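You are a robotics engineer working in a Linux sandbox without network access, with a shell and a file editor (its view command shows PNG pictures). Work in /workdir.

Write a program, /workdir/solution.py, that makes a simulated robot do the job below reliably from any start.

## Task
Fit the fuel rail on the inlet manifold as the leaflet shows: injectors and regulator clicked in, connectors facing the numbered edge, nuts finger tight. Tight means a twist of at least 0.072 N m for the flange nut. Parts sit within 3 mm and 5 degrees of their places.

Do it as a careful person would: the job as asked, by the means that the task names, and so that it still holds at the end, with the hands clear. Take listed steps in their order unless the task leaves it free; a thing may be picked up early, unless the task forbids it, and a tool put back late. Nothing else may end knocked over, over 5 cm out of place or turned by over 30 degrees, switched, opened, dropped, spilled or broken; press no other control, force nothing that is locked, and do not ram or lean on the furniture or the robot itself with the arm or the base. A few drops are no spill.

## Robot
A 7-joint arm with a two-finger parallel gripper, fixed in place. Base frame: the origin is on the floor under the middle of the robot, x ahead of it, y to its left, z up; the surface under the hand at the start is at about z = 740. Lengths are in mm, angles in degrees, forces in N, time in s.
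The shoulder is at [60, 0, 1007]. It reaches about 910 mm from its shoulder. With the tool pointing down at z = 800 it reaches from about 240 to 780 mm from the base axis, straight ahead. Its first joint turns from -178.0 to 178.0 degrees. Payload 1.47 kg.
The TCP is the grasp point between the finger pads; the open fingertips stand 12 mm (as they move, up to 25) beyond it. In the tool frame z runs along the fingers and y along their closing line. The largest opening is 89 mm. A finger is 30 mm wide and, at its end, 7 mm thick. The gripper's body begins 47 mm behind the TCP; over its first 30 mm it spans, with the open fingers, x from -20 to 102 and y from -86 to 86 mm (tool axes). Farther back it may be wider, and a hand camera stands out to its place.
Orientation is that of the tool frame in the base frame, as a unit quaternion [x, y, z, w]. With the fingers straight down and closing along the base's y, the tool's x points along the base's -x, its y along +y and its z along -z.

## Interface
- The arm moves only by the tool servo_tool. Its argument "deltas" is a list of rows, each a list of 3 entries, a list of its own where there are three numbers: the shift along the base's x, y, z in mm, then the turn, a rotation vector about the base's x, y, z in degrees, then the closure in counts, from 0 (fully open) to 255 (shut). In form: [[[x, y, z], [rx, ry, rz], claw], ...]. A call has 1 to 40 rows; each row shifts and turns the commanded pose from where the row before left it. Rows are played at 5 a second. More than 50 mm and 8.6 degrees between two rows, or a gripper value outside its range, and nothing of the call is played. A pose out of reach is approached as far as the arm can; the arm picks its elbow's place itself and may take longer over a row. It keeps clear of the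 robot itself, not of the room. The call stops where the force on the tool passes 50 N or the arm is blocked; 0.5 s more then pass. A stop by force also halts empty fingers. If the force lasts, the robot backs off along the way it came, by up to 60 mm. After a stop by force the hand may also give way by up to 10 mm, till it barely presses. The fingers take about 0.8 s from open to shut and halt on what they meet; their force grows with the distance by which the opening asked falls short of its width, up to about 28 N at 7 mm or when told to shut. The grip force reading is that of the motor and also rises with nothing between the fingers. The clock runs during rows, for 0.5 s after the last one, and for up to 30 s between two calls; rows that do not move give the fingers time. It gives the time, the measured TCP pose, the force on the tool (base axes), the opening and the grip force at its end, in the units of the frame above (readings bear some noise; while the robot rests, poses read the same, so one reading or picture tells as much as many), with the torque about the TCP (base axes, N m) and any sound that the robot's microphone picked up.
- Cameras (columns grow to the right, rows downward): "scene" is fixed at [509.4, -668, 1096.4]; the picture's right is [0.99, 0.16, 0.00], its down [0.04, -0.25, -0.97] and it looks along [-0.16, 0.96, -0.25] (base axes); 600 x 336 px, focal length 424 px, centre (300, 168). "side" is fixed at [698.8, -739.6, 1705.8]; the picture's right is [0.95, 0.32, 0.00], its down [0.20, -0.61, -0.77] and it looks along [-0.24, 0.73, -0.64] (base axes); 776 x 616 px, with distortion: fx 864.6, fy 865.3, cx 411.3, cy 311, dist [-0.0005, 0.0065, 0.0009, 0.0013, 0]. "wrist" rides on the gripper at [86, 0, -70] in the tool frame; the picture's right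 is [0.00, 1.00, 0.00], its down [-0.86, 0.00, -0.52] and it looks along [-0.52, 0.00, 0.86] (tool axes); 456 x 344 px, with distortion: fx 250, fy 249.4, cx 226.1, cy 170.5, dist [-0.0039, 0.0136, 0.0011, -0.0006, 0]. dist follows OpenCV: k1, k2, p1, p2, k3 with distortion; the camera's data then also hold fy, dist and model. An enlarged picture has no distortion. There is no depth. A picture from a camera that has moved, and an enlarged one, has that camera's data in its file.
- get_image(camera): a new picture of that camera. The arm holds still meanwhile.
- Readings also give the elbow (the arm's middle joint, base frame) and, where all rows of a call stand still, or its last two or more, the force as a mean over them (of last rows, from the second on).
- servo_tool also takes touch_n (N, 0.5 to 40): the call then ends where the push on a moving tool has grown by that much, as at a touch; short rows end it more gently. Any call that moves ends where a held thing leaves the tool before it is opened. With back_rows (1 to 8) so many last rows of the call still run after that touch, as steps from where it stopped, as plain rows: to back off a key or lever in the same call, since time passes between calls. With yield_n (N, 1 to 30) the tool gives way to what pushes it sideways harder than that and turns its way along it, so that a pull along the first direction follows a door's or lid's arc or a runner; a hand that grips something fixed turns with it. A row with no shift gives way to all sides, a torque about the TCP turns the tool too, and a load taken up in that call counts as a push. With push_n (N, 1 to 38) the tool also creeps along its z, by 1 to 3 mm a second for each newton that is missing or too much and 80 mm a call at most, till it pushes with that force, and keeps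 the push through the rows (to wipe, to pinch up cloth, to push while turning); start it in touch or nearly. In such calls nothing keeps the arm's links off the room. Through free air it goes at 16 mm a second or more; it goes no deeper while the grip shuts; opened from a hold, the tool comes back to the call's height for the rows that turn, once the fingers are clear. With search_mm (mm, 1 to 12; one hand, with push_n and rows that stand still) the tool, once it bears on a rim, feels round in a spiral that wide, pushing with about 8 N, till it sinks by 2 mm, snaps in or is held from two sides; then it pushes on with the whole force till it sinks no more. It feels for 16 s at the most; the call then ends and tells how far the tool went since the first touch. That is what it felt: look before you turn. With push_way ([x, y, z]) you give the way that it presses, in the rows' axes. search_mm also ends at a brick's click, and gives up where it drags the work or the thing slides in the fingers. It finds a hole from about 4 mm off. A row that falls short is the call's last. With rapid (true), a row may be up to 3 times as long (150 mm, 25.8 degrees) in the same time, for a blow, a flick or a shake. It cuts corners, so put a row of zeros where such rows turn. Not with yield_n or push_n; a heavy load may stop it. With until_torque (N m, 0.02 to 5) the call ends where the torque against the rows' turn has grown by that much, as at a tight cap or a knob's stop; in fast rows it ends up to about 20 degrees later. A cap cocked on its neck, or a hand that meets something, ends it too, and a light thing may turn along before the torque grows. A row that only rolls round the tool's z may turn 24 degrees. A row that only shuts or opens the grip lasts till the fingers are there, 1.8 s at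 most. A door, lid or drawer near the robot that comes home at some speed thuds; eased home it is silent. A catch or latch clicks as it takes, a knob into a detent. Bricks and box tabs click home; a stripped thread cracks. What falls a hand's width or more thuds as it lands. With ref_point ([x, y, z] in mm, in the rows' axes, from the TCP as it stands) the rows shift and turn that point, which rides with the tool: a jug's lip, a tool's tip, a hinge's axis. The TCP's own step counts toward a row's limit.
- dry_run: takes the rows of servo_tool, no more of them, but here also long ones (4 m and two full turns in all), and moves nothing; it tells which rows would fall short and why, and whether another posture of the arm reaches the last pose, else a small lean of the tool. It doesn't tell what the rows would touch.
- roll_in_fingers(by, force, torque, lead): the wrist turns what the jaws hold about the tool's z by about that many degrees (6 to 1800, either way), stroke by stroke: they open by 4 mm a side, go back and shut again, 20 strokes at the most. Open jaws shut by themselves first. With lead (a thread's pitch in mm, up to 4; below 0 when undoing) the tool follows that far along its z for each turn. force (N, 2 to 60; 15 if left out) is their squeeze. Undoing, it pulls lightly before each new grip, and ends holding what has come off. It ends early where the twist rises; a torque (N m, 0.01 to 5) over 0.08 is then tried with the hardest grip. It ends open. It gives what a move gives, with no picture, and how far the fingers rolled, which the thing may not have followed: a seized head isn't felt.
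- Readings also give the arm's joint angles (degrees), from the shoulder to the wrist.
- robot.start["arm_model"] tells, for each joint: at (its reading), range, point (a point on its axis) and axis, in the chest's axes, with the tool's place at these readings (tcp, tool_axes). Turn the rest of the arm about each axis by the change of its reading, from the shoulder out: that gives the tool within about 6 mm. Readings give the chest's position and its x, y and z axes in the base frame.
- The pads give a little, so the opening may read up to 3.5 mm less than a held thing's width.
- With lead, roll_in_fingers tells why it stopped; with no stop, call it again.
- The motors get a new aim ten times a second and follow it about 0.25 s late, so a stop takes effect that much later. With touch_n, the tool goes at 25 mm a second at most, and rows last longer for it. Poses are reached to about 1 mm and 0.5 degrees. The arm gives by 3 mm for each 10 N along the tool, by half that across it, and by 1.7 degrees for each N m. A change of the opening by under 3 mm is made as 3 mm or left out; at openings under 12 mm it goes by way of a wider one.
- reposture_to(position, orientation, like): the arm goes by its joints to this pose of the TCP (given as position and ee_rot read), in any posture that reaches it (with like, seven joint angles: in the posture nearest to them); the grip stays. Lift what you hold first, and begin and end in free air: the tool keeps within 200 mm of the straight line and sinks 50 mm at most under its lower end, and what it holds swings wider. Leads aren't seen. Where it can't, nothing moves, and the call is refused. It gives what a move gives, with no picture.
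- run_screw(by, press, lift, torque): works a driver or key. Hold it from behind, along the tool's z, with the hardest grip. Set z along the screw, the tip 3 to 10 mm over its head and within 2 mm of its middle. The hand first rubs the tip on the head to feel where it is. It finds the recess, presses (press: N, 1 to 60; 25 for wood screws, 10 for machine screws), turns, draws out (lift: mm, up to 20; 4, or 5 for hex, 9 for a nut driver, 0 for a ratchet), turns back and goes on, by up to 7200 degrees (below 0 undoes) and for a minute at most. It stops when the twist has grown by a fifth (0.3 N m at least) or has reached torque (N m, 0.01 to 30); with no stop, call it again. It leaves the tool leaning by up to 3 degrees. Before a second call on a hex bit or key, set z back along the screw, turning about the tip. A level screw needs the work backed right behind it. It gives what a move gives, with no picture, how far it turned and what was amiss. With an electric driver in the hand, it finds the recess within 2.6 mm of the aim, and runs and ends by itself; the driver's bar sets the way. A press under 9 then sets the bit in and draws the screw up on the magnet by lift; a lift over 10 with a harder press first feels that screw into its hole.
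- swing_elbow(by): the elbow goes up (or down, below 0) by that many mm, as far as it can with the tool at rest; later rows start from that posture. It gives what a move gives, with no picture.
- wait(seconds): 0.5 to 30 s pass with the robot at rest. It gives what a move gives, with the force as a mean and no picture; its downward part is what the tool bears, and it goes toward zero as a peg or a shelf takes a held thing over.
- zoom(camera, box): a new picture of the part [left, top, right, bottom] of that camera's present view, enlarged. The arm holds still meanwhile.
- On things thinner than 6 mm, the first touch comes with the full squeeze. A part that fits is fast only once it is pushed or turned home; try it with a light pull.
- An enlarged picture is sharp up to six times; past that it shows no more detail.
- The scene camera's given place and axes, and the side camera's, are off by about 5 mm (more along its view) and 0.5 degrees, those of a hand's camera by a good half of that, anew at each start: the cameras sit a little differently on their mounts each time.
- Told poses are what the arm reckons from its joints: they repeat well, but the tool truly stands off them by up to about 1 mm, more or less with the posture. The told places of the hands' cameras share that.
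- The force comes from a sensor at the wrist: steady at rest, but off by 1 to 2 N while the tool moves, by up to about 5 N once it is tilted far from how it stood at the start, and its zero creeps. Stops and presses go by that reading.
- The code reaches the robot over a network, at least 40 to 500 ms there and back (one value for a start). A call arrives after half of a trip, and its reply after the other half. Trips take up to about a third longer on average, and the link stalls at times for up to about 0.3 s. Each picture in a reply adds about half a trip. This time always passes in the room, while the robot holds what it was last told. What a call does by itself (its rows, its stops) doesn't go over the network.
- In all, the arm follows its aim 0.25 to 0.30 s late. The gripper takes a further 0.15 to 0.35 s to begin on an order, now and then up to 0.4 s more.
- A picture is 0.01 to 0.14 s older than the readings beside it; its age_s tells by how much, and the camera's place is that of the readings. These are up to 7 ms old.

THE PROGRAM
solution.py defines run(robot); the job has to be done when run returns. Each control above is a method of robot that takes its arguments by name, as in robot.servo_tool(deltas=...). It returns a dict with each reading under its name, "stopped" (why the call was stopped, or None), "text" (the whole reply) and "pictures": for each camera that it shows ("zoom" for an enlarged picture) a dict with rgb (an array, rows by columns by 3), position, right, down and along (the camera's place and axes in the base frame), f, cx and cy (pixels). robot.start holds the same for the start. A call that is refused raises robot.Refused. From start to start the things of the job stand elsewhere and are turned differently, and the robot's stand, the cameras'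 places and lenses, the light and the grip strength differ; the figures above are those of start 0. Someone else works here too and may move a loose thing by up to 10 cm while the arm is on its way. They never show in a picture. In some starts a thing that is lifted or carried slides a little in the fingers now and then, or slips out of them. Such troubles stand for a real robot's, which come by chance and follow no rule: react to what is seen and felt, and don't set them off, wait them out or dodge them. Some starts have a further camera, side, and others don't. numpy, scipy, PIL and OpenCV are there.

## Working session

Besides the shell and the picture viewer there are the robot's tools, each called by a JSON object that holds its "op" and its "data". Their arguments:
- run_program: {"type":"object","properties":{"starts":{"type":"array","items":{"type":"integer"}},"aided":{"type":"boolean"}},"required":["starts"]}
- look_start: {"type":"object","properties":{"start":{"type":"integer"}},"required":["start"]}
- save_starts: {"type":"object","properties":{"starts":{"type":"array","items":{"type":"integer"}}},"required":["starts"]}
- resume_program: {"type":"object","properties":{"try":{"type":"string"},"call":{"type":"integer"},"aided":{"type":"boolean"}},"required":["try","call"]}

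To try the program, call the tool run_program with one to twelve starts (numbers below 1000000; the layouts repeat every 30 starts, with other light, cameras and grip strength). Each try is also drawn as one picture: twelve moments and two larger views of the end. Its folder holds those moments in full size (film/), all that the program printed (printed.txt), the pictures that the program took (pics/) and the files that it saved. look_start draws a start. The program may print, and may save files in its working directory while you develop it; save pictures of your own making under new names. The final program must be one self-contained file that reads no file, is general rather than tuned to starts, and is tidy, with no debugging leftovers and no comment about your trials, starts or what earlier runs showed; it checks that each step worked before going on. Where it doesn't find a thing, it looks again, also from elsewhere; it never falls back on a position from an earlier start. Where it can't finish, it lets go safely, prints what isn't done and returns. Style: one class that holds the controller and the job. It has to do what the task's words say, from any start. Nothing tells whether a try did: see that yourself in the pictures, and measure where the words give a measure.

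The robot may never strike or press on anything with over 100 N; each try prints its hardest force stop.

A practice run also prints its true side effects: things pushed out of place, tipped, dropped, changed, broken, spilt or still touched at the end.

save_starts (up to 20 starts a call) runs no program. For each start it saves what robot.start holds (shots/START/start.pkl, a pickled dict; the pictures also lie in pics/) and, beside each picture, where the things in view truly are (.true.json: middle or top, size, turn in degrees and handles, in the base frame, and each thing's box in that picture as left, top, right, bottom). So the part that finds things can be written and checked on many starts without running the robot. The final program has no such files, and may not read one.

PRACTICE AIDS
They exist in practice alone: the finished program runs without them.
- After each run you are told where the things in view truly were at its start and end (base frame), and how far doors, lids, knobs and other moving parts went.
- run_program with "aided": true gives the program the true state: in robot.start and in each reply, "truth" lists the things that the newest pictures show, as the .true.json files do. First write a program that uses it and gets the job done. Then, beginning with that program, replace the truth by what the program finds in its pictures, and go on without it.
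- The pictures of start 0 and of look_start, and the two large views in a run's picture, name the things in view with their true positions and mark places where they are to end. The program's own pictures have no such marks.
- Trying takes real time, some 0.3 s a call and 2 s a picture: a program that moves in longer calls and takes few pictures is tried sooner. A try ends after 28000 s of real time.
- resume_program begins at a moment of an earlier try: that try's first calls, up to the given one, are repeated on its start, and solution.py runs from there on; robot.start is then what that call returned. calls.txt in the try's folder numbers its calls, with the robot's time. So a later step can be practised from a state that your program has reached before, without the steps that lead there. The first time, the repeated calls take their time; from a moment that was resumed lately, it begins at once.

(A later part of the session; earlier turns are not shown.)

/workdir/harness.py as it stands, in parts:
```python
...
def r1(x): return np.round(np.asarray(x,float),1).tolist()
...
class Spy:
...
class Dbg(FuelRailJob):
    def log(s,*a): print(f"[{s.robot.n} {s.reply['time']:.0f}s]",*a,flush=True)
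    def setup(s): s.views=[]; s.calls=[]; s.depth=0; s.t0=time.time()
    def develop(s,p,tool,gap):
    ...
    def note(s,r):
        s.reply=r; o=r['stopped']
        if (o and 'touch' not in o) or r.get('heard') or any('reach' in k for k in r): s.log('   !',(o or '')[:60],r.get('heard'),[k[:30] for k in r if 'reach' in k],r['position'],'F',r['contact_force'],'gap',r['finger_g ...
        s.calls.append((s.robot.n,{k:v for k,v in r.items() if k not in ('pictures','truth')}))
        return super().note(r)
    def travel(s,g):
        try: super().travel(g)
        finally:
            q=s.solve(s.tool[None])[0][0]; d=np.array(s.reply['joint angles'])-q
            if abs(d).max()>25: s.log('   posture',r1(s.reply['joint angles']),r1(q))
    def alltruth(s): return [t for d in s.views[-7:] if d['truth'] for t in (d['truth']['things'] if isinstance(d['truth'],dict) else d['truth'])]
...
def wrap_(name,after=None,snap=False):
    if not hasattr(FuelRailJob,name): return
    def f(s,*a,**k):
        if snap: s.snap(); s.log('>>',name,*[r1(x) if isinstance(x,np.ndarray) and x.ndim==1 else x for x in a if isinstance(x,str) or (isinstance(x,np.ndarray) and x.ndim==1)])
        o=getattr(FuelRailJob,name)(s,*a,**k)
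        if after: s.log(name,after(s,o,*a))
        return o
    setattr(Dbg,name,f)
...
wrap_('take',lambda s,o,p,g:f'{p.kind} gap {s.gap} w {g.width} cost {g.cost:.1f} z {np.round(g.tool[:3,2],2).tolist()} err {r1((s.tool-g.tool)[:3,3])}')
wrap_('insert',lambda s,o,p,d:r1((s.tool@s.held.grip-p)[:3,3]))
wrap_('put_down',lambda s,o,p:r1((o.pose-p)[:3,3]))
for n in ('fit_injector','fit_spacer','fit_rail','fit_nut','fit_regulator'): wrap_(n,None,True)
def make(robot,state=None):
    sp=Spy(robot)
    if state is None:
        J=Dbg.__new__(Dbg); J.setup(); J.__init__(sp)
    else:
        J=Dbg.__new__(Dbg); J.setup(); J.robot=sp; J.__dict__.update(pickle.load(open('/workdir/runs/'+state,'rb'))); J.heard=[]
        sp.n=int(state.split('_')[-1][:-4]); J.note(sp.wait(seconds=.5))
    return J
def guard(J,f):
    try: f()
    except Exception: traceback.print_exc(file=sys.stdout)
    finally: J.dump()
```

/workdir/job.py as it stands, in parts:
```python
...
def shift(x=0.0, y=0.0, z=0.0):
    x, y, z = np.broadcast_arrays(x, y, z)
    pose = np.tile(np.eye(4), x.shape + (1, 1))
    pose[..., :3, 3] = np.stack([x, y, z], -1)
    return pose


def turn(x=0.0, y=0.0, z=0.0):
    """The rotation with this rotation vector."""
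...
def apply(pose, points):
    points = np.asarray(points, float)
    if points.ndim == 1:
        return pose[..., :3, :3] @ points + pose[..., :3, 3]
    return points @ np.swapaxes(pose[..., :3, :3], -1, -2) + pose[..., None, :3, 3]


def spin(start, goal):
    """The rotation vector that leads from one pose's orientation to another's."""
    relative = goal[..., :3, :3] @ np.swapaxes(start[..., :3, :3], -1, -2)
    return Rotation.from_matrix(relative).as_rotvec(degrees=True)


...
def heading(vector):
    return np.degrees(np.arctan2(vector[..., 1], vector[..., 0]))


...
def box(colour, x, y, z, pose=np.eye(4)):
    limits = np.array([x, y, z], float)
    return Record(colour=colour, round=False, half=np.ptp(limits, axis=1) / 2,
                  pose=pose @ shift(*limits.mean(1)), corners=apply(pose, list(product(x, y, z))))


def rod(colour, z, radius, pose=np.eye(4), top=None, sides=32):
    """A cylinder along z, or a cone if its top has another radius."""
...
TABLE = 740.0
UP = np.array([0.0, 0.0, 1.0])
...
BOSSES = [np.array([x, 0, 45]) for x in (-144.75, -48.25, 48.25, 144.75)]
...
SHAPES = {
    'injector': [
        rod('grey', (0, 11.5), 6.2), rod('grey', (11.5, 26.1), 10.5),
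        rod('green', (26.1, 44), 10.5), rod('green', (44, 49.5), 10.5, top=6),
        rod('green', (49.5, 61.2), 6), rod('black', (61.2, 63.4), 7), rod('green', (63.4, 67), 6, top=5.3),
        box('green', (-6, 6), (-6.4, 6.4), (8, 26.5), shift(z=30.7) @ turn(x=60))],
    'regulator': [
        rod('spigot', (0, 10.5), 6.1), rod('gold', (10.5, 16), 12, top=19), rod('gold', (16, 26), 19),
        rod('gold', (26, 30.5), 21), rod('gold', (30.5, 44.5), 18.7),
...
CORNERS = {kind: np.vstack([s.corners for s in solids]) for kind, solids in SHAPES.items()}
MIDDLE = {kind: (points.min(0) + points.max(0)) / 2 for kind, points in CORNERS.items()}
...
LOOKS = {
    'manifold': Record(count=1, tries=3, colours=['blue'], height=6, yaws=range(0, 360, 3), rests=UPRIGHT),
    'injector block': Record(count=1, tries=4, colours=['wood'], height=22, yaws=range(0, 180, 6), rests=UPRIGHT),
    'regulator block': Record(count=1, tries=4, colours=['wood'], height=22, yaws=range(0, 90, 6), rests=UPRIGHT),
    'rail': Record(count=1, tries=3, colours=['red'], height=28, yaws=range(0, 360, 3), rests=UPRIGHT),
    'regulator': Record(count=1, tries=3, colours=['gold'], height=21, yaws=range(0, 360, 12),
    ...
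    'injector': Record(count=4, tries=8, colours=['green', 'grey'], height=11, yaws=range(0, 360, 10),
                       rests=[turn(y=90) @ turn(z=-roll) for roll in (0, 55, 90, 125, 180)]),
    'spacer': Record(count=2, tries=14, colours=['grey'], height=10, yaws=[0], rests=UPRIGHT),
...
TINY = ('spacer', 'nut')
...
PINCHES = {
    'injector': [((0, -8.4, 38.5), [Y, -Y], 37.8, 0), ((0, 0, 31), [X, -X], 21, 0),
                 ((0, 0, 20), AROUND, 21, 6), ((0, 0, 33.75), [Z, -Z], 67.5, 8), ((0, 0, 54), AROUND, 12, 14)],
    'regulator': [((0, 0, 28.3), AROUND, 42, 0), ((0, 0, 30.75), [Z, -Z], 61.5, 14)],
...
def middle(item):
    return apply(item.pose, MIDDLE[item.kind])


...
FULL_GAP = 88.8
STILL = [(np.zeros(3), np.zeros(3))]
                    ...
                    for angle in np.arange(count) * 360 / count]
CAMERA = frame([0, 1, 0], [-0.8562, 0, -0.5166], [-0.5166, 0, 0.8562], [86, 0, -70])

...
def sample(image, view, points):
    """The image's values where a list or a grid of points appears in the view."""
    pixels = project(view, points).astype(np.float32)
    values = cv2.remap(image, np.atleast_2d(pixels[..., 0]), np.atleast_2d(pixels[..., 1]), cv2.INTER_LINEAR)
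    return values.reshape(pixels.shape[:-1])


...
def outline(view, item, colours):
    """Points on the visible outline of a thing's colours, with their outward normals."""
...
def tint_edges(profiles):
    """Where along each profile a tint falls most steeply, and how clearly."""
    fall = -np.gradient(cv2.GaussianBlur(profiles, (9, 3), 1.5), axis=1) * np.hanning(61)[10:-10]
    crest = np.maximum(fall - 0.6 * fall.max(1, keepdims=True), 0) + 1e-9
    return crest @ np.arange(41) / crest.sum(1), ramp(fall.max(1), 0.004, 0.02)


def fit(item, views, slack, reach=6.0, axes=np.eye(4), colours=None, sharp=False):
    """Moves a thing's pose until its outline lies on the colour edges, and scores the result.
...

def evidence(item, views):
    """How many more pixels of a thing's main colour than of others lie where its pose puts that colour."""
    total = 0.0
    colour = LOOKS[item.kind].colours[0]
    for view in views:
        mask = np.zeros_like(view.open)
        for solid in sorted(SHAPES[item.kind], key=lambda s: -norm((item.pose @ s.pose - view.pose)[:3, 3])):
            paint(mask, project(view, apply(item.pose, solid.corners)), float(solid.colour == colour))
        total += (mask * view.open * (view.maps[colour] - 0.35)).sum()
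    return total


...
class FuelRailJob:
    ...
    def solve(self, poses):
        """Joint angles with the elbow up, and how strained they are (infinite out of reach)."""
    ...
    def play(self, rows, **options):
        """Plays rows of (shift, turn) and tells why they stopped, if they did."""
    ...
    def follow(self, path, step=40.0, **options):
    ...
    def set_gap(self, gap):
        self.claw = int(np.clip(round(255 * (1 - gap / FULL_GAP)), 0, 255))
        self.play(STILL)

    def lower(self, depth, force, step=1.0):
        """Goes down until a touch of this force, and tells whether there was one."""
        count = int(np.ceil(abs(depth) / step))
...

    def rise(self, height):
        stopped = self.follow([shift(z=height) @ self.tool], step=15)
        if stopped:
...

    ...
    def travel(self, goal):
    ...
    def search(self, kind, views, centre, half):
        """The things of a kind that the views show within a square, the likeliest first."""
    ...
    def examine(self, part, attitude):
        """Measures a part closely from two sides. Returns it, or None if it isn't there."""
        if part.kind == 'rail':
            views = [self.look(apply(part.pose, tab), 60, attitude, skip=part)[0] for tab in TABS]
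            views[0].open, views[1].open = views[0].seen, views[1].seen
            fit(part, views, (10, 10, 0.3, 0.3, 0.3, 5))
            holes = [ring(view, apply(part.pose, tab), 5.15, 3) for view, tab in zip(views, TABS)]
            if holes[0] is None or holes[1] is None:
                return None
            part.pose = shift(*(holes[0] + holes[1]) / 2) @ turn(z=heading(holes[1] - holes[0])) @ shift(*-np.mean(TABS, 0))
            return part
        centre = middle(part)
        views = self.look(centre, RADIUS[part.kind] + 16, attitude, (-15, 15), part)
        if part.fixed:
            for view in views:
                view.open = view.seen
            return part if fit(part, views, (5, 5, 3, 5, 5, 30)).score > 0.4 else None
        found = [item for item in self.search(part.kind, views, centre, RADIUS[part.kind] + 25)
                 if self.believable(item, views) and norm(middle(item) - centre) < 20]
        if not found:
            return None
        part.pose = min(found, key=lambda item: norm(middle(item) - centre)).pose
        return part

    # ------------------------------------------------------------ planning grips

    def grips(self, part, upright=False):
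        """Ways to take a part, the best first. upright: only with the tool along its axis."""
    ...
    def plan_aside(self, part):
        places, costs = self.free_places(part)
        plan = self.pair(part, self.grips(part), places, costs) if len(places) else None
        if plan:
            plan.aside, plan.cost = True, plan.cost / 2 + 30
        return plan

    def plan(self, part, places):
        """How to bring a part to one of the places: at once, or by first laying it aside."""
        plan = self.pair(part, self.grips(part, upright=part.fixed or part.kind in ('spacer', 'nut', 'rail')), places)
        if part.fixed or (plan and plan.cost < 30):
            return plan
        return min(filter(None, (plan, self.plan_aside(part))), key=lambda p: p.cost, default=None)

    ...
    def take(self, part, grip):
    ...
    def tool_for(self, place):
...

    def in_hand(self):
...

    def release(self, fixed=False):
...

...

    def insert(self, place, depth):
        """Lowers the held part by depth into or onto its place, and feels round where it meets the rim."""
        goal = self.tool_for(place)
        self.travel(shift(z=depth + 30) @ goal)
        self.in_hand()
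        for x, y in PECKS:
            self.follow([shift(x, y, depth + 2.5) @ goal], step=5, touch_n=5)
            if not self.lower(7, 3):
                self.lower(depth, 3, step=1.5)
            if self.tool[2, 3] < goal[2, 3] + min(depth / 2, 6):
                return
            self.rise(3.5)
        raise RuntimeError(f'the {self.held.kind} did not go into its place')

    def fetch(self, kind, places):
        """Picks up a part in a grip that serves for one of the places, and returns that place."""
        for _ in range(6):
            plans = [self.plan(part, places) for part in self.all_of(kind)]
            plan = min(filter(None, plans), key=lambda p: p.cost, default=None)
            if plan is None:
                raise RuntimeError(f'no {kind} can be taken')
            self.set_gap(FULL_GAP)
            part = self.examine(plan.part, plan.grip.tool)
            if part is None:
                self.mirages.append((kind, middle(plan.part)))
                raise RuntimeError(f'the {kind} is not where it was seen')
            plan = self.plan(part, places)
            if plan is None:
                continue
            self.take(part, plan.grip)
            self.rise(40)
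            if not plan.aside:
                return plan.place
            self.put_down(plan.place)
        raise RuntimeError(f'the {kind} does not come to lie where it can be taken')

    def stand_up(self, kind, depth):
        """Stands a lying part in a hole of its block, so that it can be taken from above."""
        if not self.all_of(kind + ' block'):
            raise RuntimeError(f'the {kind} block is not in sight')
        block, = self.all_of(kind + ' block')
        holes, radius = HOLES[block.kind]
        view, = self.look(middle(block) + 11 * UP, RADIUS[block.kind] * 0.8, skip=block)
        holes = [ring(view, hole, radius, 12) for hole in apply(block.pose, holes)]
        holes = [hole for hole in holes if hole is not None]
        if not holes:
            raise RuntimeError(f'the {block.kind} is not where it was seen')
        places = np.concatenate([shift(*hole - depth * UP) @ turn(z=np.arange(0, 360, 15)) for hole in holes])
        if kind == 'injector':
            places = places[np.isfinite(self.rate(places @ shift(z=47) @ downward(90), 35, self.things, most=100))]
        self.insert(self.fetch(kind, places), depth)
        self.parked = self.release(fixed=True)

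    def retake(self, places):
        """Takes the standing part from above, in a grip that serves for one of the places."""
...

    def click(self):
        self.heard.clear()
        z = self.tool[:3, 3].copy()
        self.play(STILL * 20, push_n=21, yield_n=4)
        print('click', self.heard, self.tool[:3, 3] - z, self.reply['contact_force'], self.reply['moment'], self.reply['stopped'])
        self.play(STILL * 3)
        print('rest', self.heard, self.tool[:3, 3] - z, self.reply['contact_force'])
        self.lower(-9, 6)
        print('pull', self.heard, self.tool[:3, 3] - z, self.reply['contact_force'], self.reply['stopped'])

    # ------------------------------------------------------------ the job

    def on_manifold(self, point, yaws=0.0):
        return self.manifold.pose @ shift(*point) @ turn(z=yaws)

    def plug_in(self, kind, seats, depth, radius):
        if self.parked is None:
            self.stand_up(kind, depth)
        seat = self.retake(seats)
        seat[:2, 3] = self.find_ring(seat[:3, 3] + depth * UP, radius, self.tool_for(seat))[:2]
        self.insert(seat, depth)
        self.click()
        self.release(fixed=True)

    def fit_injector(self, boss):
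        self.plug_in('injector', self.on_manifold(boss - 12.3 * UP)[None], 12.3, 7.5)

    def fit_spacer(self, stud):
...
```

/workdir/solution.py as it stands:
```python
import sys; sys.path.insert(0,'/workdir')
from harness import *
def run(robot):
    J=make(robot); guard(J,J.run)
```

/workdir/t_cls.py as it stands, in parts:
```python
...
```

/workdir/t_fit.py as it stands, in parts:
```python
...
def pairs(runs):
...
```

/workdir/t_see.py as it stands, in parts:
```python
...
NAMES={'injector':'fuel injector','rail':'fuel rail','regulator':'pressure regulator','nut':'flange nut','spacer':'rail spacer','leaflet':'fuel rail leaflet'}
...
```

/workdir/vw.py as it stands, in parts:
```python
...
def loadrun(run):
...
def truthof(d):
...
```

View /workdir/v/a.png

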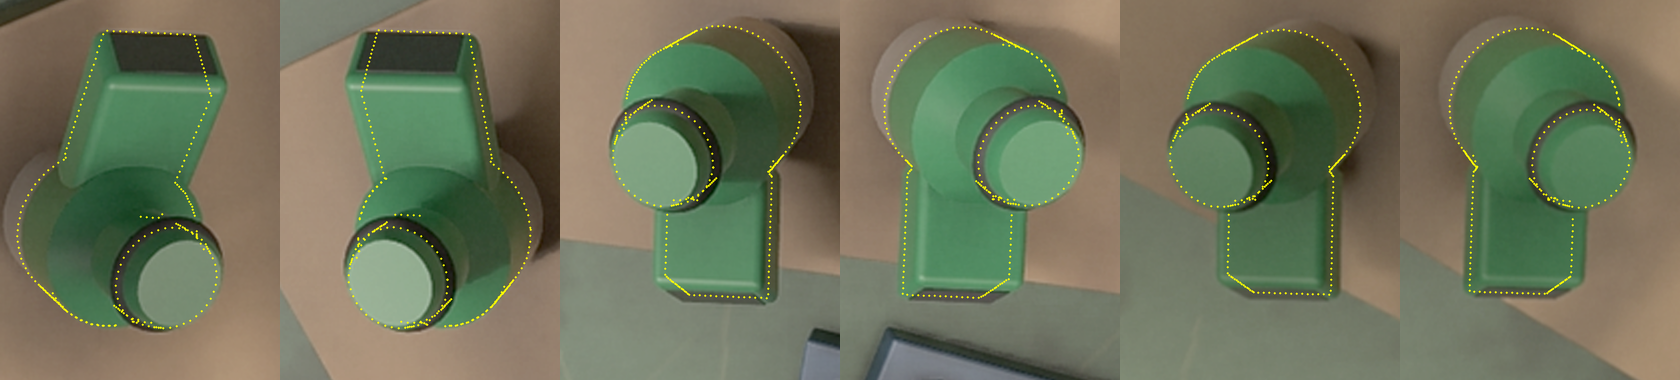

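```bash
cd /workdir; cat > t_dim.py <<'EOF'
from t_fit import *
import job
def shape(p):
    return [rod('grey',(0,3),p['tipr'],top=p['nr']),rod('grey', (3, p['m0']), p['nr']), rod('grey', (p['m0'], p['g0']), p['R']),
        rod('green', (p['g0'], p['c0']), p['R']), rod('green', (p['c0'], p['c1']), p['R'], top=p['kr']),
        rod('green', (p['c1'], p['o0']), p['kr']), rod('black', (p['o0'], p['o1']), p['or']), rod('green', (p['o1'], p['top']), p['kr'], top=p['tr']),
        box('green', (-p['w'], p['w']), (-p['t'], p['t']), (8, p['L']), shift(z=p['pv']) @ turn(x=p['an']))]
P=dict(tipr=4.5,nr=6.2,m0=11.5,g0=26.1,R=10.5,c0=44,c1=49.5,kr=6,o0=61.2,o1=63.4,top=67,tr=5.3,w=7.3,t=6,L=26.5,pv=30.7,an=60);P['or']=7
SHAPES['injector']=shape(P)
D=[]
for run,i,J,W,t,T in pairs(['013_start7','013_start3','013_start9','013_start12']):
    if T['tilt'] not in (0,90): continue
    if not t.fixed:
        F=J.search('injector',W,middle(t),60);t=min(F,key=lambda x:norm(middle(x)-middle(t)))
        if abs(t.pose[2,1])>.25: continue
        ax=turn(z=heading(t.pose[:3,2]));c=middle(t);t.pose=shift(c[0],c[1],750.5)@ax@turn(y=90)@turn(z=0 if t.pose[2,0]<0 else 180)@shift(*-MIDDLE['injector'])
        sl=(5,5,.01,3,.01,20)
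    else:
        for v in W: v.open=v.seen
        ax=np.eye(4);t.pose=shift(*t.pose[:2,3],749.7)@turn(z=T['yaw']);sl=(5,5,.01,.01,.01,20)
        fit(t,W,sl,colours=['green'])
    D.append((W,t,sl,ax,['green'] if t.fixed else ['green','grey'],T))
keys=[k for k in P if k!='top']
for it in range(4):
    A=[];B=[]
    for W,t,sl,ax,col,T in D:
        SHAPES['injector']=shape(P);fit(t,W,sl,reach=2.,axes=ax,colours=col,sharp=True)
        rows=[];es=[];ws=[];E=[]
        for v in W:
            for c,p,n in outline(v,t,col):
                st=np.linspace(-1.5,1.5,41);e,q=tint_edges(sample(v.maps[c+' tint'],v,p[:,None]+n[:,None]*st[:,None]));e=np.interp(e,np.arange(41),st)
                # owner solid and sensitivity
                def sup(S):
                    return np.array([(apply(t.pose,s.corners)@n.T).max(0) for s in S])
                s0=sup(shape(P));own=np.where(np.array([s.colour==c for s in shape(P)])[:,None],abs(s0-(p*n).sum(1)),9).argmin(0);ix=np.arange(len(p))
                Jp=np.array([(sup(shape({**P,k:P[k]+.1}))-s0)[own,ix]/.1 for k in keys]).T
                w=np.sqrt(q/(1+(e/.4)**2))
                rows.append(Jp*w[:,None]);es.append(e*w);E.append((np.hstack([n,np.radians(np.cross(p-middle(t),n))])@np.kron(np.eye(2),ax[:3,:3]))[:,[0,1,5]]*w[:,None])
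        rows=np.vstack(rows);es=np.concatenate(es);E=np.vstack(E);Pm=lambda x:x-E@np.linalg.lstsq(E,x,rcond=None)[0]
        A.append(Pm(rows));B.append(Pm(es))
    A=np.vstack(A);B=np.concatenate(B);x=np.linalg.solve(A.T@A+3*np.eye(len(keys)),A.T@B)
    for k,d in zip(keys,x): P[k]+=d
    print(round(B.std(),3),{k:round(float(v),2) for k,v in P.items()})
SHAPES['injector']=shape(P)
from t_fit2x import terrs
for W,t,sl,ax,col,T in D:
    a=terrs(t,T);fit(t,W,(5,5,3,10,10,20),reach=2.,colours=col,sharp=True);print('S' if t.fixed else 'L',a,'|',terrs(t,T))
EOF
cat > t_fit2x.py <<'EOF'
from t_fit import *
def terrs(t,T):
    c=apply(t.pose,(0,-8.1,33.5));yaw=heading(t.pose[:3,0]) if t.fixed else heading(t.pose[:3,2])+90
    return f"d{r1(c-T['centre'])} tilt {np.degrees(np.arccos(t.pose[2,2]))-T['tilt']:.1f} yaw {(yaw-T['yaw']+90)%180-90:.1f} roll {np.degrees(np.arcsin(-t.pose[2,1])):.0f} s{t.score:.2f}"
EOF
python3 t_dim.py
```

```text
0.219 {'tipr': 4.67, 'nr': 6.21, 'm0': 12.04, 'g0': 26.84, 'R': 10.52, 'c0': 44.19, 'c1': 49.78, 'kr': 5.92, 'o0': 61.25, 'o1': 63.34, 'top': 67.0, 'tr': 5.51, 'w': 7.33, 't': 5.82, 'L': 26.36, 'pv': 31.23, 'an': 60.74, 'or': 7.0}
0.2 {'tipr': 4.8, 'nr': 6.24, 'm0': 12.35, 'g0': 27.12, 'R': 10.54, 'c0': 44.3, 'c1': 49.89, 'kr': 5.86, 'o0': 61.3, 'o1': 63.38, 'top': 67.0, 'tr': 5.63, 'w': 7.38, 't': 5.76, 'L': 26.25, 'pv': 31.58, 'an': 61.35, 'or': 7.0}
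0.194 {'tipr': 4.88, 'nr': 6.26, 'm0': 12.53, 'g0': 27.24, 'R': 10.55, 'c0': 44.37, 'c1': 50.05, 'kr': 5.81, 'o0': 61.34, 'o1': 63.43, 'top': 67.0, 'tr': 5.69, 'w': 7.42, 't': 5.75, 'L': 26.17, 'pv': 31.85, 'an': 61.89, 'or': 7.0}
0.193 {'tipr': 4.92, 'nr': 6.28, 'm0': 12.64, 'g0': 27.3, 'R': 10.55, 'c0': 44.42, 'c1': 50.16, 'kr': 5.78, 'o0': 61.36, 'o1': 63.47, 'top': 67.0, 'tr': 5.72, 'w': 7.45, 't': 5.76, 'L': 26.09, 'pv': 32.07, 'an': 62.36, 'or': 7.0}
L d[-0.7, 0.5, 0.1] tilt -0.0 yaw -0.3 roll -3 s0.80 | d[-0.8, 0.6, 1.7] tilt 0.3 yaw -0.6 roll -4 s0.91
S d[-0.6, 0.7, 0.2] tilt 0.0 yaw -0.3 roll -0 s0.82 | d[-0.5, 0.8, 0.7] tilt 0.3 yaw -0.1 roll -0 s0.85
L d[-0.8, -0.5, 0.2] tilt 0.0 yaw -0.4 roll -2 s0.84 | d[-0.8, -0.4, 1.0] tilt -1.9 yaw -0.4 roll -2 s0.89
S d[-0.3, 1.0, 0.2] tilt 0.0 yaw 0.4 roll 0 s0.68 | d[-0.2, 1.1, 2.0] tilt 0.1 yaw 0.3 roll 0 s0.82
L d[-0.2, 1.5, 0.0] tilt -0.0 yaw -0.9 roll -4 s0.79 | d[-0.0, 1.1, 1.2] tilt -0.5 yaw -0.4 roll -6 s0.88
L d[0.3, 2.1, -0.4] tilt -0.0 yaw -0.2 roll -7 s0.80 | d[0.4, 2.0, 0.9] tilt 0.6 yaw -0.3 roll -9 s0.85
L d[-0.5, 1.6, 0.4] tilt -0.0 yaw 0.1 roll -1 s0.77 | d[-0.4, 2.1, 2.2] tilt 1.5 yaw -0.5 roll -3 s0.91
L d[-0.6, 1.3, -0.5] tilt -0.0 yaw -0.2 roll -7 s0.81 | d[-0.5, 1.2, 1.1] tilt 0.4 yaw -0.4 roll -8 s0.88
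S d[0.1, 0.8, 0.2] tilt 0.0 yaw 0.3 roll -0 s0.83 | d[0.1, 0.9, 0.7] tilt 0.2 yaw 0.2 roll -0 s0.85
L d[0.3, 1.6, -0.3] tilt -0.0 yaw -0.5 roll -6 s0.84 | d[0.4, 1.5, 1.0] tilt 0.4 yaw -0.7 roll -6 s0.89
S d[-0.0, 0.8, 0.2] tilt 0.0 yaw 0.7 roll 0 s0.83 | d[-0.0, 0.9, 1.3] tilt 0.1 yaw 0.8 roll -0 s0.90
L d[-1.0, -0.1, -0.5] tilt 0.0 yaw 0.5 roll -7 s0.83 | d[-1.0, 0.0, 1.1] tilt 2.6 yaw 0.3 roll -10 s0.90
L d[1.2, 0.3, 0.4] tilt -0.0 yaw -0.1 roll -1 s0.83 | d[1.5, 0.3, 1.7] tilt 0.6 yaw -0.6 roll -3 s0.92
L d[-0.7, 0.7, -0.2] tilt -0.0 yaw 0.3 roll -5 s0.82 | d[-0.7, 0.7, 1.4] tilt 2.1 yaw 0.2 roll -8 s0.92
L d[2.2, 0.1, -0.2] tilt -0.0 yaw -0.0 roll -5 s0.82 | d[2.0, -0.1, 0.7] tilt -0.7 yaw 0.1 roll -7 s0.87
S d[-0.4, 0.7, 0.2] tilt 0.0 yaw -0.4 roll -0 s0.79 | d[-0.5, 0.8, 1.1] tilt 0.1 yaw -0.5 roll -0 s0.83
L d[-1.7, -0.5, -0.1] tilt -0.0 yaw 0.2 roll -5 s0.79 | d[-1.2, -0.6, 1.2] tilt -0.2 yaw 0.2 roll -6 s0.87
L d[-0.4, -0.1, 0.2] tilt -0.0 yaw 0.0 roll -2 s0.81 | d[-0.6, -0.1, 1.4] tilt 0.0 yaw -0.1 roll -6 s0.86
L d[-0.3, 0.4, 0.5] tilt -0.0 yaw -0.8 roll -0 s0.78 | d[-0.6, 0.4, 2.2] tilt 1.4 yaw -0.8 roll -4 s0.89
L d[-0.9, 0.8, 0.7] tilt -0.0 yaw -1.0 roll 1 s0.64 | d[-0.9, 0.7, 2.6] tilt -1.2 yaw -0.8 roll -3 s0.85
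L d[-0.0, -0.6, 0.2] tilt 0.0 yaw -0.6 roll -2 s0.85 | d[0.1, -0.6, 2.2] tilt 0.9 yaw -0.6 roll -0 s0.90
L d[-0.9, -0.2, 0.0] tilt 0.0 yaw -0.5 roll -4 s0.84 | d[-0.7, -0.5, 1.2] tilt -0.1 yaw -0.7 roll -5 s0.92
S d[-1.1, -0.8, 0.2] tilt 0.0 yaw 0.1 roll 0 s0.83 | d[-1.2, -0.7, 0.8] tilt 0.2 yaw 0.2 roll 0 s0.86
L d[-0.5, 0.9, -0.3] tilt -0.0 yaw -0.4 roll -5 s0.82 | d[-0.7, 0.5, 0.8] tilt -0.8 yaw -0.3 roll -6 s0.89
S d[0.6, 0.4, 0.2] tilt 0.0 yaw -0.1 roll -0 s0.85 | d[0.6, 0.5, 0.7] tilt 0.1 yaw -0.2 roll -0 s0.88
```

```bash
cd /workdir; grep "^pull" runs/013_start7/printed.txt | cut -c1-300; python3 - <<'EOF'
s=open('job.py').read()
def rep(a,b):
    global s
    assert s.count(a)==1,(s.count(a),a)
    s=s.replace(a,b)
i=s.index("        rod('grey', (0, 11.5), 6.2)");j=s.index("    'regulator': [\n        rod('spigot'")
s=s[:i]+"""        rod('grey', (0, 3), 4.9, top=6.25), rod('grey', (3, 12.6), 6.25), rod('grey', (12.6, 27.3), 10.5),
        rod('green', (27.3, 44.4), 10.5), rod('green', (44.4, 50.1), 10.5, top=5.8),
        rod('green', (50.1, 61.4), 5.8), rod('black', (61.4, 63.5), 7), rod('green', (63.5, 67), 5.7),
        box('green', (-7.45, 7.45), (-5.75, 5.75), (8, 26.1), shift(z=32.1) @ turn(x=62.4))],
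"""+s[j:]
rep("rests=[turn(y=90) @ turn(z=-roll) for roll in (0, 55, 90, 125, 180)]),","rests=[turn(y=90) @ turn(z=-roll) for roll in (0, 55, 90, 125, 180)] + [turn(x=62)]),")
rep("((0, -8.4, 38.5), [Y, -Y], 37.8, 0)","((0, -8.2, 39), [Y, -Y], 37.4, 0)")
rep("((0, 0, 33.75), [Z, -Z], 67.5, 8)","((0, 0, 33.5), [Z, -Z], 67, 8)")
rep("""        if part.fixed:
            for view in views:
                view.open = view.seen
            return part if fit(part, views, (5, 5, 3, 5, 5, 30)).score > 0.4 else None
""","""        if part.fixed:
            for view in views:
                view.open = view.seen
            colours = LOOKS[part.kind].colours[:1]
            fit(part, views, (5, 5, 0.05, 0.01, 0.01, 20), colours=colours)
            return part if fit(part, views, (5, 5, 2, 0.01, 0.01, 20), 2.5, colours=colours, sharp=True).score > 0.6 else None
""")
rep("""        part.pose = min(found, key=lambda item: norm(middle(item) - centre)).pose
        return part
""","""        part.pose = min(found, key=lambda item: norm(middle(item) - centre)).pose
        if part.kind not in TINY:
            settle(part, views)
        return part
""")
rep("def evidence(item, views):",'''def settle(item, views):
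    """Fits a lying part closely, and lets it rest on the table where it nearly does."""
    fit(item, views, (5, 5, 3, 10, 10, 20), 2.5, sharp=True)
    axis, centre = item.pose[:3, 2], middle(item)
    if abs(axis[2]) < 0.08:
        level = turn(*np.degrees(axis[2]) * np.cross(UP, axis))
        item.pose = shift(*centre) @ level @ shift(*-centre) @ item.pose
        fit(item, views, (5, 5, 3, 10, 0.01, 20), 2.0, turn(z=heading(axis)), sharp=True)
    hover = apply(item.pose, CORNERS[item.kind])[:, 2].min() - TABLE
    if abs(hover) < 4:
        item.pose = shift(z=-hover) @ item.pose


def evidence(item, views):''')
open('job.py','w').write(s)
h=open('harness.py').read()
h=h.replace("""def log(s,*a): print(f"[{s.robot.n} {s.reply['time']:.0f}s]",*a,flush=True)""","""def log(s,*a):
        with open('log.txt','a') as f: print(f"[{s.robot.n} {s.reply['time']:.0f}s]",*a,file=f)""")
h=h.replace("""if (o and 'touch' not in o) or r.get('heard') or any('reach' in k for k in r): s.log(""","""if (o and 'changed by as much' not in o) or r.get('heard'): s.log(""")
h=h.replace("if abs(d).max()>25: s.log(","if abs(d).max()>60: s.log(")
h=h.replace("    except Exception: traceback.print_exc(file=sys.stdout)","    except Exception: print(traceback.format_exc()[-500:])")
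h=h.replace("def make(robot,state=None):\n    sp=Spy(robot)","def make(robot,state=None):\n    sp=Spy(robot)\n    job.print=lambda *a:(J.log('PRINT',*a),print(*a))")
open('harness.py','w').write(h)
open('solution.py','w').write("""import sys; sys.path.insert(0,'/workdir')
from harness import *
def run(robot):
    J=make(robot,'013_start7/state_31.pkl')
    def rp(tag,goal): print(tag,r1((J.tool-goal)[:3,3]),r1(spin(goal,J.tool)),'F',J.reply['contact_force'],'t',round(J.reply['time']),J.reply.get('heard'),(J.reply['stopped'] or '')[:150],{k:v for k,v in J.reply.items() if k not in ('time','position','ee_rot','contact_force','moment','finger_gap','gripper_force','joint angles','elbow','chest position','chest axes','stopped','text','pictures','truth','mean force','heard')})
    def insert(place,depth):
        goal=J.tool_for(place)
        J.travel(shift(z=depth+30)@goal)
        for off in ((3,0),(0,-2),(-2.5,2.5),(0,0)):
            J.follow([shift(*off,depth+5)@goal],step=5,touch_n=4)
            J.lower(depth+8,2.5); rp(f'touch{off}',goal)
            J.play(STILL*10,push_n=7,search_mm=5,push_way=[0,0,-1]); rp('  search',goal)
            if off!=(0,0): J.rise(goal[2,3]+depth+6-J.tool[2,3])
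        J.play(STILL*8,yield_n=1); rp('  yield',goal)
    J.insert=insert
    def f():
        J.fit_injector(BOSSES[0])
    guard(J,f)
""")
EOF
python3 -c "import harness"
```

```text
pull ['snap'] [ 1.1  0.1 -3.9] [0.7, 0.6, 0.0] stopped in row 2: the force on the tool changed by as much as was asked; the commanded pose now lies on the row's line, as far along as the tool got
```

{"op": "resume_program", "data": {"try": "013_start7", "call": 31, "aided": true}}

```text
start 7: the program ran to its end; ended at 304 s after 75 calls; force stops 0; side effects: none; picture: runs/014_start7/film.png
truly, at the start (base frame, mm): fuel rail middle [457.0, -62.0, 762.0], turned -100.0 degrees; rail spacer middle [672.0, -292.0, 750.0], turned 34.0 degrees; rail spacer middle [668.0, -240.0, 750.0], turned -82.0 degrees; fuel injector middle [622.0, 238.0, 750.0], turned 57.0 degrees; fuel injector middle [363.0, 204.0, 750.0], turned 89.0 degrees; fuel injector middle [386.0, 352.0, 750.0], turned -111.0 degrees; fuel injector middle [635.0, 185.0, 750.0], turned 16.0 degrees; pressure regulator middle [476.0, -325.0, 761.0], turned 28.0 degrees; flange nut middle [435.0, -331.0, 745.0], turned -166.0 degrees; flange nut middle [551.0, -453.0, 745.0], turned -37.0 degrees; fuel rail leaflet middle [827.0, 34.0, 873.0], turned -94.0 degrees; injector block middle [500.0, 290.0, 751.0], turned -90.0 degrees
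truly, at the end (base frame, mm): fuel rail middle [457.0, -62.0, 762.0], turned -100.0 degrees; rail spacer middle [672.0, -292.0, 750.0], turned 34.0 degrees; rail spacer middle [668.0, -240.0, 750.0], turned -82.0 degrees; fuel injector middle [622.0, 238.0, 750.0], turned 57.0 degrees; fuel injector middle [513.0, 93.0, 806.0], turned -82.0 degrees; fuel injector middle [386.0, 352.0, 750.0], turned -111.0 degrees; fuel injector middle [635.0, 185.0, 750.0], turned 16.0 degrees; pressure regulator middle [476.0, -325.0, 761.0], turned 28.0 degrees; flange nut middle [435.0, -331.0, 745.0], turned -166.0 degrees; flange nut middle [551.0, -453.0, 745.0], turned -37.0 degrees; injector block middle [501.0, 295.0, 751.0], turned -86.0 degrees; fuel rail leaflet middle [827.0, 34.0, 873.0], turned -94.0 degrees
is now the measured one {"joints allow a turn about the tool's z of": [170.0, -190.0], 'the tool went since the first touch': [0.8, 1.2, 0.1], 'stopped in row 10': 'it sank and bears again, or is held from two sides; the commanded pose is now the measured one'}
touch(-2.5, 2.5) [-1.7, 2.8, 13.8] [0.1, -0.1, 0.1] F [-0.5, -0.1, 0.2] t 270 None stopped in row 6: the force on the tool changed by as much as was asked; the commanded pose now lies on the row's line, as far along as the tool got {"joints allow a turn about the tool's z of": [170.0, -190.0], 'stopped in row 6': "the force on the tool changed by as much as was asked; the commanded pose now lies on the row's line, as far along as the tool got"}
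  search [0.8, -0.1, 2.2] [-0.3, -1.0, -0.0] F [0.0, -0.3, 1.3] t 276 None stopped in row 10: it sank and bears again, or is held from two sides; the commanded pose is now the measured one {"joints allow a turn about the tool's z of": [170.0, -190.0], 'the tool went since the first touch': [2.3, -3.0, -11.7], 'stopped in row 10': 'it sank and bears again, or is held from two sides; the commanded pose is now the measured one'}
touch(0, 0) [0.8, -0.3, 10.9] [0.3, -0.2, -0.0] F [0.3, -0.5, -0.2] t 282 None stopped in row 9: the force on the tool changed by as much as was asked; the commanded pose now lies on the row's line, as far along as the tool got {"joints allow a turn about the tool's z of": [170.0, -190.0], 'stopped in row 9': "the force on the tool changed by as much as was asked; the commanded pose now lies on the row's line, as far along as the tool got"}
  search [2.4, 0.1, 2.3] [-0.1, 0.8, 0.1] F [0.0, -0.5, 0.3] t 290 None stopped in row 10: it sank and bears again, or is held from two sides; the commanded pose is now the measured one {"joints allow a turn about the tool's z of": [170.0, -190.0], 'the tool went since the first touch': [1.1, 0.4, 0.1], 'stopped in row 10': 'it sank and bears again, or is held from two sides; the commanded pose is now the measured one'}
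  yield [2.4, 0.0, 2.3] [-0.1, 0.8, 0.1] F [-0.3, 0.0, 0.4] t 292 None  {"joints allow a turn about the tool's z of": [170.0, -190.0]}
click ['snap'] [-0.6 -0.5 -1.8] [-3.6, -1.0, 22.0] [-0.05, 0.16, -0.04] None
rest ['snap'] [-0.6 -0.5 -1.8] [-3.8, -1.0, 22.0]
pull ['snap'] [-0.6 -0.5 -1.8] [0.2, 0.1, 0.7] stopped in row 2: the force on the tool changed by as much as was asked; the commanded pose now lies on the row's line, as far along as the tool got
real 235 calls 106 pics 8 cpu 7
```

```bash
cd /workdir; cat runs/014_start7/log.txt | cut -c1-160; python3 - <<'EOF'
import re
for l in open('runs/014_start7/printed.txt'):
    m=re.search(r"first touch': (\[.*?\])",l)
    print(re.sub(r"stopped in row \d+: ","",l.split('{')[0])[:125].rstrip(),m.group(1) if m else '')
EOF
```

```text
[32 70s] >> fit_injector [-144.8, 0.0, 45.0]
[42 91s] examine injector@[362.2, 196.6, 750.5] ax[1.0, -0.03, 0.0] yaw88.5 m0.70 s0.91
[48 106s] take injector gap 37.2 w 37.4 cost 9.3 z [-0.5, -0.04, -0.86] err [0.0, -0.0, 1.0]
[53 124s]    ! stopped in row 10: it sank and bears again, or is held from  None [] [537.5, 342.9, 790.7] F [1.3, 1.5, 0.2] gap 37.2
[65 194s]    ! stopped in row 10: it sank and bears again, or is held from  None [] [534.8, 349.8, 788.4] F [1.2, 1.4, 0.2] gap 37.2
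[75 218s] examine injector@[532.7, 327.2, 785.3] ax[0.0, 0.01, 1.0] yaw101.1 m0.00 s0.82
[81 230s] take injector gap 21.1 w 21 cost 6.5 z [-0.0, -0.01, -1.0] err [0.0, 0.1, 0.1]
[84 240s] find_ring [-0.2, -1.1, 0.0]
[88 250s]    ! stopped in row 10: it sank and bears again, or is held from  None [] [522.2, 94.0, 822.1] F [-0.5, 0.0, 0.8] gap 21.1
[92 264s]    ! stopped in row 10: it sank and bears again, or is held from  None [] [522.9, 94.9, 821.8] F [-0.4, -0.1, 1.1] gap 21.1
[96 276s]    ! stopped in row 10: it sank and bears again, or is held from  None [] [521.3, 94.5, 822.0] F [0.0, -0.3, 1.3] gap 21.1
[100 290s]    ! stopped in row 10: it sank and bears again, or is held from  None [] [522.9, 94.7, 822.1] F [0.0, -0.5, 0.3] gap 21.1
[102 297s]    !  snap [] [522.3, 94.1, 820.3] F [-3.6, -1.0, 22.0] gap 21.1
[102 297s] PRINT click ['snap'] [-0.6 -0.5 -1.8] [-3.6, -1.0, 22.0] [-0.05, 0.16, -0.04] None
[103 299s] PRINT rest ['snap'] [-0.6 -0.5 -1.8] [-3.8, -1.0, 22.0]
[104 300s] PRINT pull ['snap'] [-0.6 -0.5 -1.8] [0.2, 0.1, 0.7] stopped in row 2: the force on the tool changed by as much as was asked; the commanded pose now 
touch(3, 0) [3.1, -0.7, 12.1] [0.1, -0.0, -0.1] F [1.3, 1.2, 0.1] t 118 None the force on the tool changed by as much as was 
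  search [1.4, -0.5, -0.1] [-0.6, 0.1, 0.0] F [1.3, 1.5, 0.2] t 124 None it sank and bears again, or is held from two sides; [-1.7, 0.0, -12.1]
touch(0, -2) [0.7, -1.2, 8.8] [-0.2, -0.2, 0.1] F [1.7, 2.0, -0.2] t 130 None the force on the tool changed by as much as was 
  search [-4.2, 2.8, -1.5] [-0.3, 0.2, 0.1] F [-2.0, -0.7, 6.5] t 148 None [-4.4, 4.9, -1.2]
touch(-2.5, 2.5) [-2.2, 2.5, -0.9] [0.0, 0.0, 0.1] F [1.2, 1.3, 0.2] t 156 None the force on the tool changed by as much as w 
  search [-3.0, 8.7, -2.3] [-0.1, -0.0, 0.3] F [-1.7, 0.7, 5.3] t 174 None [-0.6, 6.2, -1.2]
touch(0, 0) [0.3, 0.2, 9.7] [-0.1, -0.0, -0.2] F [1.3, 1.2, -0.1] t 180 None the force on the tool changed by as much as was 
  search [-1.3, 6.4, -2.4] [-0.7, 0.2, -0.5] F [1.2, 1.4, 0.2] t 194 None it sank and bears again, or is held from two sides; [-1.6, 6.1, -12.1]
  yield [-1.4, 6.3, -2.4] [-0.6, 0.2, -0.5] F [1.2, 1.4, 0.0] t 196 None 
touch(3, 0) [3.3, 0.2, 11.9] [0.0, 0.2, -0.0] F [-0.6, -0.2, -0.3] t 247 None the force on the tool changed by as much as was 
  search [1.7, -0.6, 2.3] [0.0, 0.2, -0.0] F [-0.5, 0.0, 0.8] t 250 None it sank and bears again, or is held from two sides; [-1.7, -0.9, -9.9]
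touch(0, -2) [1.1, -1.6, 11.3] [0.0, 0.1, -0.0] F [-0.1, 0.7, -0.3] t 256 None the force on the tool changed by as much as wa 
  search [2.4, 0.3, 2.0] [-0.6, 0.5, -0.4] F [-0.4, -0.1, 1.1] t 264 None it sank and bears again, or is held from two sides; [0.8, 1.2, 0.1]
touch(-2.5, 2.5) [-1.7, 2.8, 13.8] [0.1, -0.1, 0.1] F [-0.5, -0.1, 0.2] t 270 None the force on the tool changed by as much a 
  search [0.8, -0.1, 2.2] [-0.3, -1.0, -0.0] F [0.0, -0.3, 1.3] t 276 None it sank and bears again, or is held from two sides [2.3, -3.0, -11.7]
touch(0, 0) [0.8, -0.3, 10.9] [0.3, -0.2, -0.0] F [0.3, -0.5, -0.2] t 282 None the force on the tool changed by as much as wa 
  search [2.4, 0.1, 2.3] [-0.1, 0.8, 0.1] F [0.0, -0.5, 0.3] t 290 None it sank and bears again, or is held from two sides; t [1.1, 0.4, 0.1]
  yield [2.4, 0.0, 2.3] [-0.1, 0.8, 0.1] F [-0.3, 0.0, 0.4] t 292 None 
click ['snap'] [-0.6 -0.5 -1.8] [-3.6, -1.0, 22.0] [-0.05, 0.16, -0.04] None 
rest ['snap'] [-0.6 -0.5 -1.8] [-3.8, -1.0, 22.0] 
pull ['snap'] [-0.6 -0.5 -1.8] [0.2, 0.1, 0.7] the force on the tool changed by as much as was asked; the commanded pose now 
real 235 calls 106 pics 8 cpu 7 
```

```bash
cd /workdir; cat > t_tr.py <<'EOF'
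from vw import *
from harness import r1
J,V=loadrun(sys.argv[1]);name=NAMES[sys.argv[2]]
for i in eval(sys.argv[3]):
    d=V[i];h=pickle.loads(d['held']);T=[x for x in truthof(d) if x['name']==name]
    if not T: print(i,'none');continue
    x=min(T,key=lambda x:norm(x['centre']-d['tool'][:3,3]));s=''
    if h:
        P=d['tool']@h.grip;c=apply(P,(0,-8.1,33.5) if h.kind=='injector' else (CORNERS[h.kind].min(0)+CORNERS[h.kind].max(0))/2);s=f"held {r1(c)} yaw {heading(P[:3,0]):.1f} tilt {np.degrees(np.arccos(min(1,P[2,2]))):.1f} err {r1(x['centre']-c)}"
    print(i,d['n'],'gap',d['gap'],'truth',x['centre'],x['yaw'],x.get('tilt'),s)
EOF
python3 t_tr.py 014_start7 injector "range(3,8)"; python3 t_tr.py 013_start7 injector "list(range(17,25))+[59,60,61,62,63,64,65]"; python3 t_tr.py 013_start3 injector "range(51,58)"
```

```text
3 48 gap 37.2 truth [363.0, 204.0, 750.0] 89.0 90 held [362.5, 204.5, 750.0] yaw 90.8 tilt 89.9 err [0.5, -0.5, 0.0]
4 73 gap 88.8 truth [541.0, 329.0, 783.0] 103.0 0 
5 75 gap 88.8 truth [541.0, 329.0, 783.0] 103.0 0 
6 81 gap 21.1 truth [541.0, 329.0, 784.0] 104.0 1 held [540.6, 328.8, 785.2] yaw 101.1 tilt 1.0 err [0.4, 0.2, -1.2]
7 84 gap 21.1 truth [454.0, 95.0, 859.0] -83.0 0 held [454.5, 95.9, 860.3] yaw -90.1 tilt 0.1 err [-0.5, -0.9, -1.3]
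17 47 gap 37.2 truth [363.0, 205.0, 750.0] 89.0 90 held [362.8, 204.7, 751.8] yaw 43.2 tilt 92.2 err [0.2, 0.3, -1.8]
18 51 gap 37.2 truth [525.0, 316.0, 825.0] -64.0 2 held [526.4, 316.0, 826.0] yaw -60.1 tilt 0.1 err [-1.4, -0.0, -1.0]
19 68 gap 88.8 truth [524.0, 318.0, 783.0] -62.0 0 
20 70 gap 88.8 truth [524.0, 318.0, 783.0] -62.0 0 
21 76 gap 21.6 truth [523.0, 318.0, 784.0] -62.0 2 held [523.0, 318.6, 786.4] yaw -63.6 tilt 1.6 err [-0.0, -0.6, -2.4]
22 80 gap 21.1 truth [456.0, 95.0, 857.0] -88.0 2 held [455.1, 95.5, 859.8] yaw -89.5 tilt 0.3 err [0.9, -0.5, -2.8]
23 83 gap 21.1 truth [513.0, 94.0, 846.0] -83.0 2 held [512.3, 94.8, 848.2] yaw -90.1 tilt 0.3 err [0.7, -0.8, -2.2]
24 106 gap 34.8 truth [386.0, 352.0, 750.0] -111.0 90 
59 322 gap 37.2 truth [409.0, 472.0, 750.0] 26.0 90 held [408.3, 473.0, 751.2] yaw 2.7 tilt 93.0 err [0.7, -1.0, -1.2]
60 325 gap 37.2 truth [474.0, 253.0, 826.0] 16.0 3 held [474.0, 252.7, 825.7] yaw 15.1 tilt 0.5 err [-0.0, 0.3, 0.3]
61 339 gap 88.8 truth [473.0, 253.0, 783.0] 16.0 0 
62 341 gap 88.8 truth [473.0, 253.0, 783.0] 16.0 0 
63 347 gap 21.1 truth [473.0, 253.0, 784.0] 17.0 1 held [473.2, 253.7, 784.9] yaw 13.1 tilt 1.7 err [-0.2, -0.7, -0.9]
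64 350 gap 21.1 truth [460.0, -1.0, 897.0] -86.0 1 held [461.0, -0.8, 898.4] yaw -89.8 tilt 0.0 err [-1.0, -0.2, -1.4]
65 352 gap 21.1 truth [511.0, -3.0, 847.0] -86.0 1 held [512.2, -2.0, 848.7] yaw -89.8 tilt 0.1 err [-1.2, -1.0, -1.7]
51 224 gap 37.2 truth [440.0, -343.0, 750.0] -46.0 90 held [440.2, -342.0, 750.7] yaw -24.2 tilt 89.0 err [-0.2, -1.0, -0.7]
52 229 gap 37.2 truth [474.0, 410.0, 826.0] 12.0 1 held [473.9, 411.2, 826.5] yaw 14.7 tilt 0.1 err [0.1, -1.2, -0.5]
53 238 gap 88.8 truth [475.0, 409.0, 783.0] 13.0 0 
54 241 gap 88.8 truth [475.0, 409.0, 783.0] 13.0 0 
55 248 gap 21.6 truth [475.0, 409.0, 784.0] 13.0 0 held [473.9, 409.7, 784.5] yaw 9.5 tilt 1.1 err [1.1, -0.7, -0.5]
56 251 gap 21.6 truth [450.0, 295.0, 833.0] -87.0 1 held [449.6, 295.7, 833.5] yaw -90.0 tilt 0.3 err [0.4, -0.7, -0.5]
57 253 gap 21.6 truth [513.0, 294.0, 847.0] -87.0 2 held [513.0, 295.0, 848.4] yaw -89.9 tilt 0.3 err [-0.0, -1.0, -1.4]
```

```bash
cd /workdir; python3 - <<'EOF'
s=open('job.py').read()
def rep(a,b):
    global s
    assert s.count(a)==1,(s.count(a),a)
    s=s.replace(a,b)
def between(a,b,new):
    global s
    i=s.index(a);j=s.index(b,i);s=s[:i]+new+s[j:]
between("PECKS = ","CAMERA = ","")
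between("    def insert(self","    def fetch(",'''    def insert(self, place, depth):
        """Lowers the held part by depth into or onto its place, and feels round where it meets the rim."""
        goal = self.tool_for(place)
        self.travel(shift(z=depth + 30) @ goal)
        self.in_hand()
        if not self.follow([shift(z=-5) @ goal], step=2.5, touch_n=3):
            raise RuntimeError(f'the {self.held.kind} passed by its place')
        for feel in ({'yield_n': 1.5}, {'search_mm': 5}, {'yield_n': 1.5}, None):
            print('  ins', np.round((self.tool - goal)[:3, 3], 1), np.round(spin(goal, self.tool), 1), self.reply['contact_force'])
            if self.tool[2, 3] < goal[2, 3] + 4:
                return
            if feel:
                self.play(STILL * 14, push_n=6, push_way=[0, 0, -1], **feel)
        raise RuntimeError(f'the {self.held.kind} did not go into its place')

''')
between("    def click(self)","    # ------------------------------------------------------------ the job",'''    def press(self, force):
        """Pushes straight down, eases off, and tells whether there was a click."""
        self.heard.clear()
        z = self.tool.copy()
        self.play(STILL * 20, push_n=force, yield_n=4)
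        print('  press', self.heard, np.round((self.tool - z)[:3, 3], 1), np.round(spin(z, self.tool), 1), self.reply['contact_force'], self.reply['moment'])
        self.lower(-12, 5)
        return bool(self.heard)

    def click(self):
        self.press(21)
        z = self.tool.copy()
        print('  pull', self.lower(-6, 5), np.round((self.tool - z)[:3, 3], 1), self.reply['contact_force'])

    def straighten(self, part, seat):
        for _ in range(3):
            self.set_gap(FULL_GAP)
            if self.examine(part, self.tool) is None:
                raise RuntimeError(f'the {part.kind} is not in its place')
            error = spin(part.pose, seat)[2]
            print('  off', np.round((part.pose - seat)[:3, 3], 1), round(error, 1))
            if abs(error) < 2.5:
                return
            self.take(part, self.grips(part, upright=True)[0])
            self.follow([shift(*seat[:3, 3]) @ turn(z=error) @ shift(*-seat[:3, 3]) @ self.tool], until_torque=0.4)
            print('  twist', self.reply['moment'], self.reply['stopped'])
            part = self.release(fixed=True)

''')
rep("""        self.click()
        self.release(fixed=True)

    def fit_injector""","""        self.click()
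        part = self.release(fixed=True)
        if kind == 'injector':
            self.straighten(part, seat)

    def fit_injector""")
rep("self.plug_in('injector', self.on_manifold(boss - 12.3 * UP)[None], 12.3, 7.5)","self.plug_in('injector', self.on_manifold(boss - 12.6 * UP)[None], 12.6, 7.5)")
rep("""        self.parked = self.release(fixed=True)
""","""        self.parked = self.release(fixed=True)
        self.parked.pose = shift(*place[:3, 3]) @ turn(z=heading(self.parked.pose[:3, 0]))
""")
rep("""        self.insert(self.fetch(kind, places), depth)
""","""        place = self.fetch(kind, places)
        self.insert(place, depth)
""")
rep("if part.fixed or (plan and plan.cost < 30):","if part.fixed or (plan and plan.cost < 45):")
rep("plan.cost / 2 + 30","plan.cost / 2 + 45")
rep("""            self.take(part, plan.grip)
            self.rise(40)
            if not plan.aside:""","""            print('  plan', round(plan.cost, 1), plan.aside)
            self.take(part, plan.grip)
            self.rise(40)
            if not plan.aside:""")
open('job.py','w').write(s)
h=open('harness.py').read()
h=h.replace("job.print=lambda *a:(J.log('PRINT',*a),print(*a))","job.print=lambda *a:(J.log(*a),str(a[0]).startswith(' ') or print(f'[{sp.n}]',*a))")
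h=h.replace("'changed by as much' not in o)","'changed by as much' not in o and 'it sank' not in o)")
h=h.replace("wrap_('insert',","#wrap_('insert',")
open('harness.py','w').write(h)
open('solution.py','w').write("""import sys; sys.path.insert(0,'/workdir')
from harness import *
def run(robot):
    J=make(robot); guard(J,J.run)
""")
EOF
python3 -c "import harness"; cp solution.py dev_full.py
```

```text
(no output)
```

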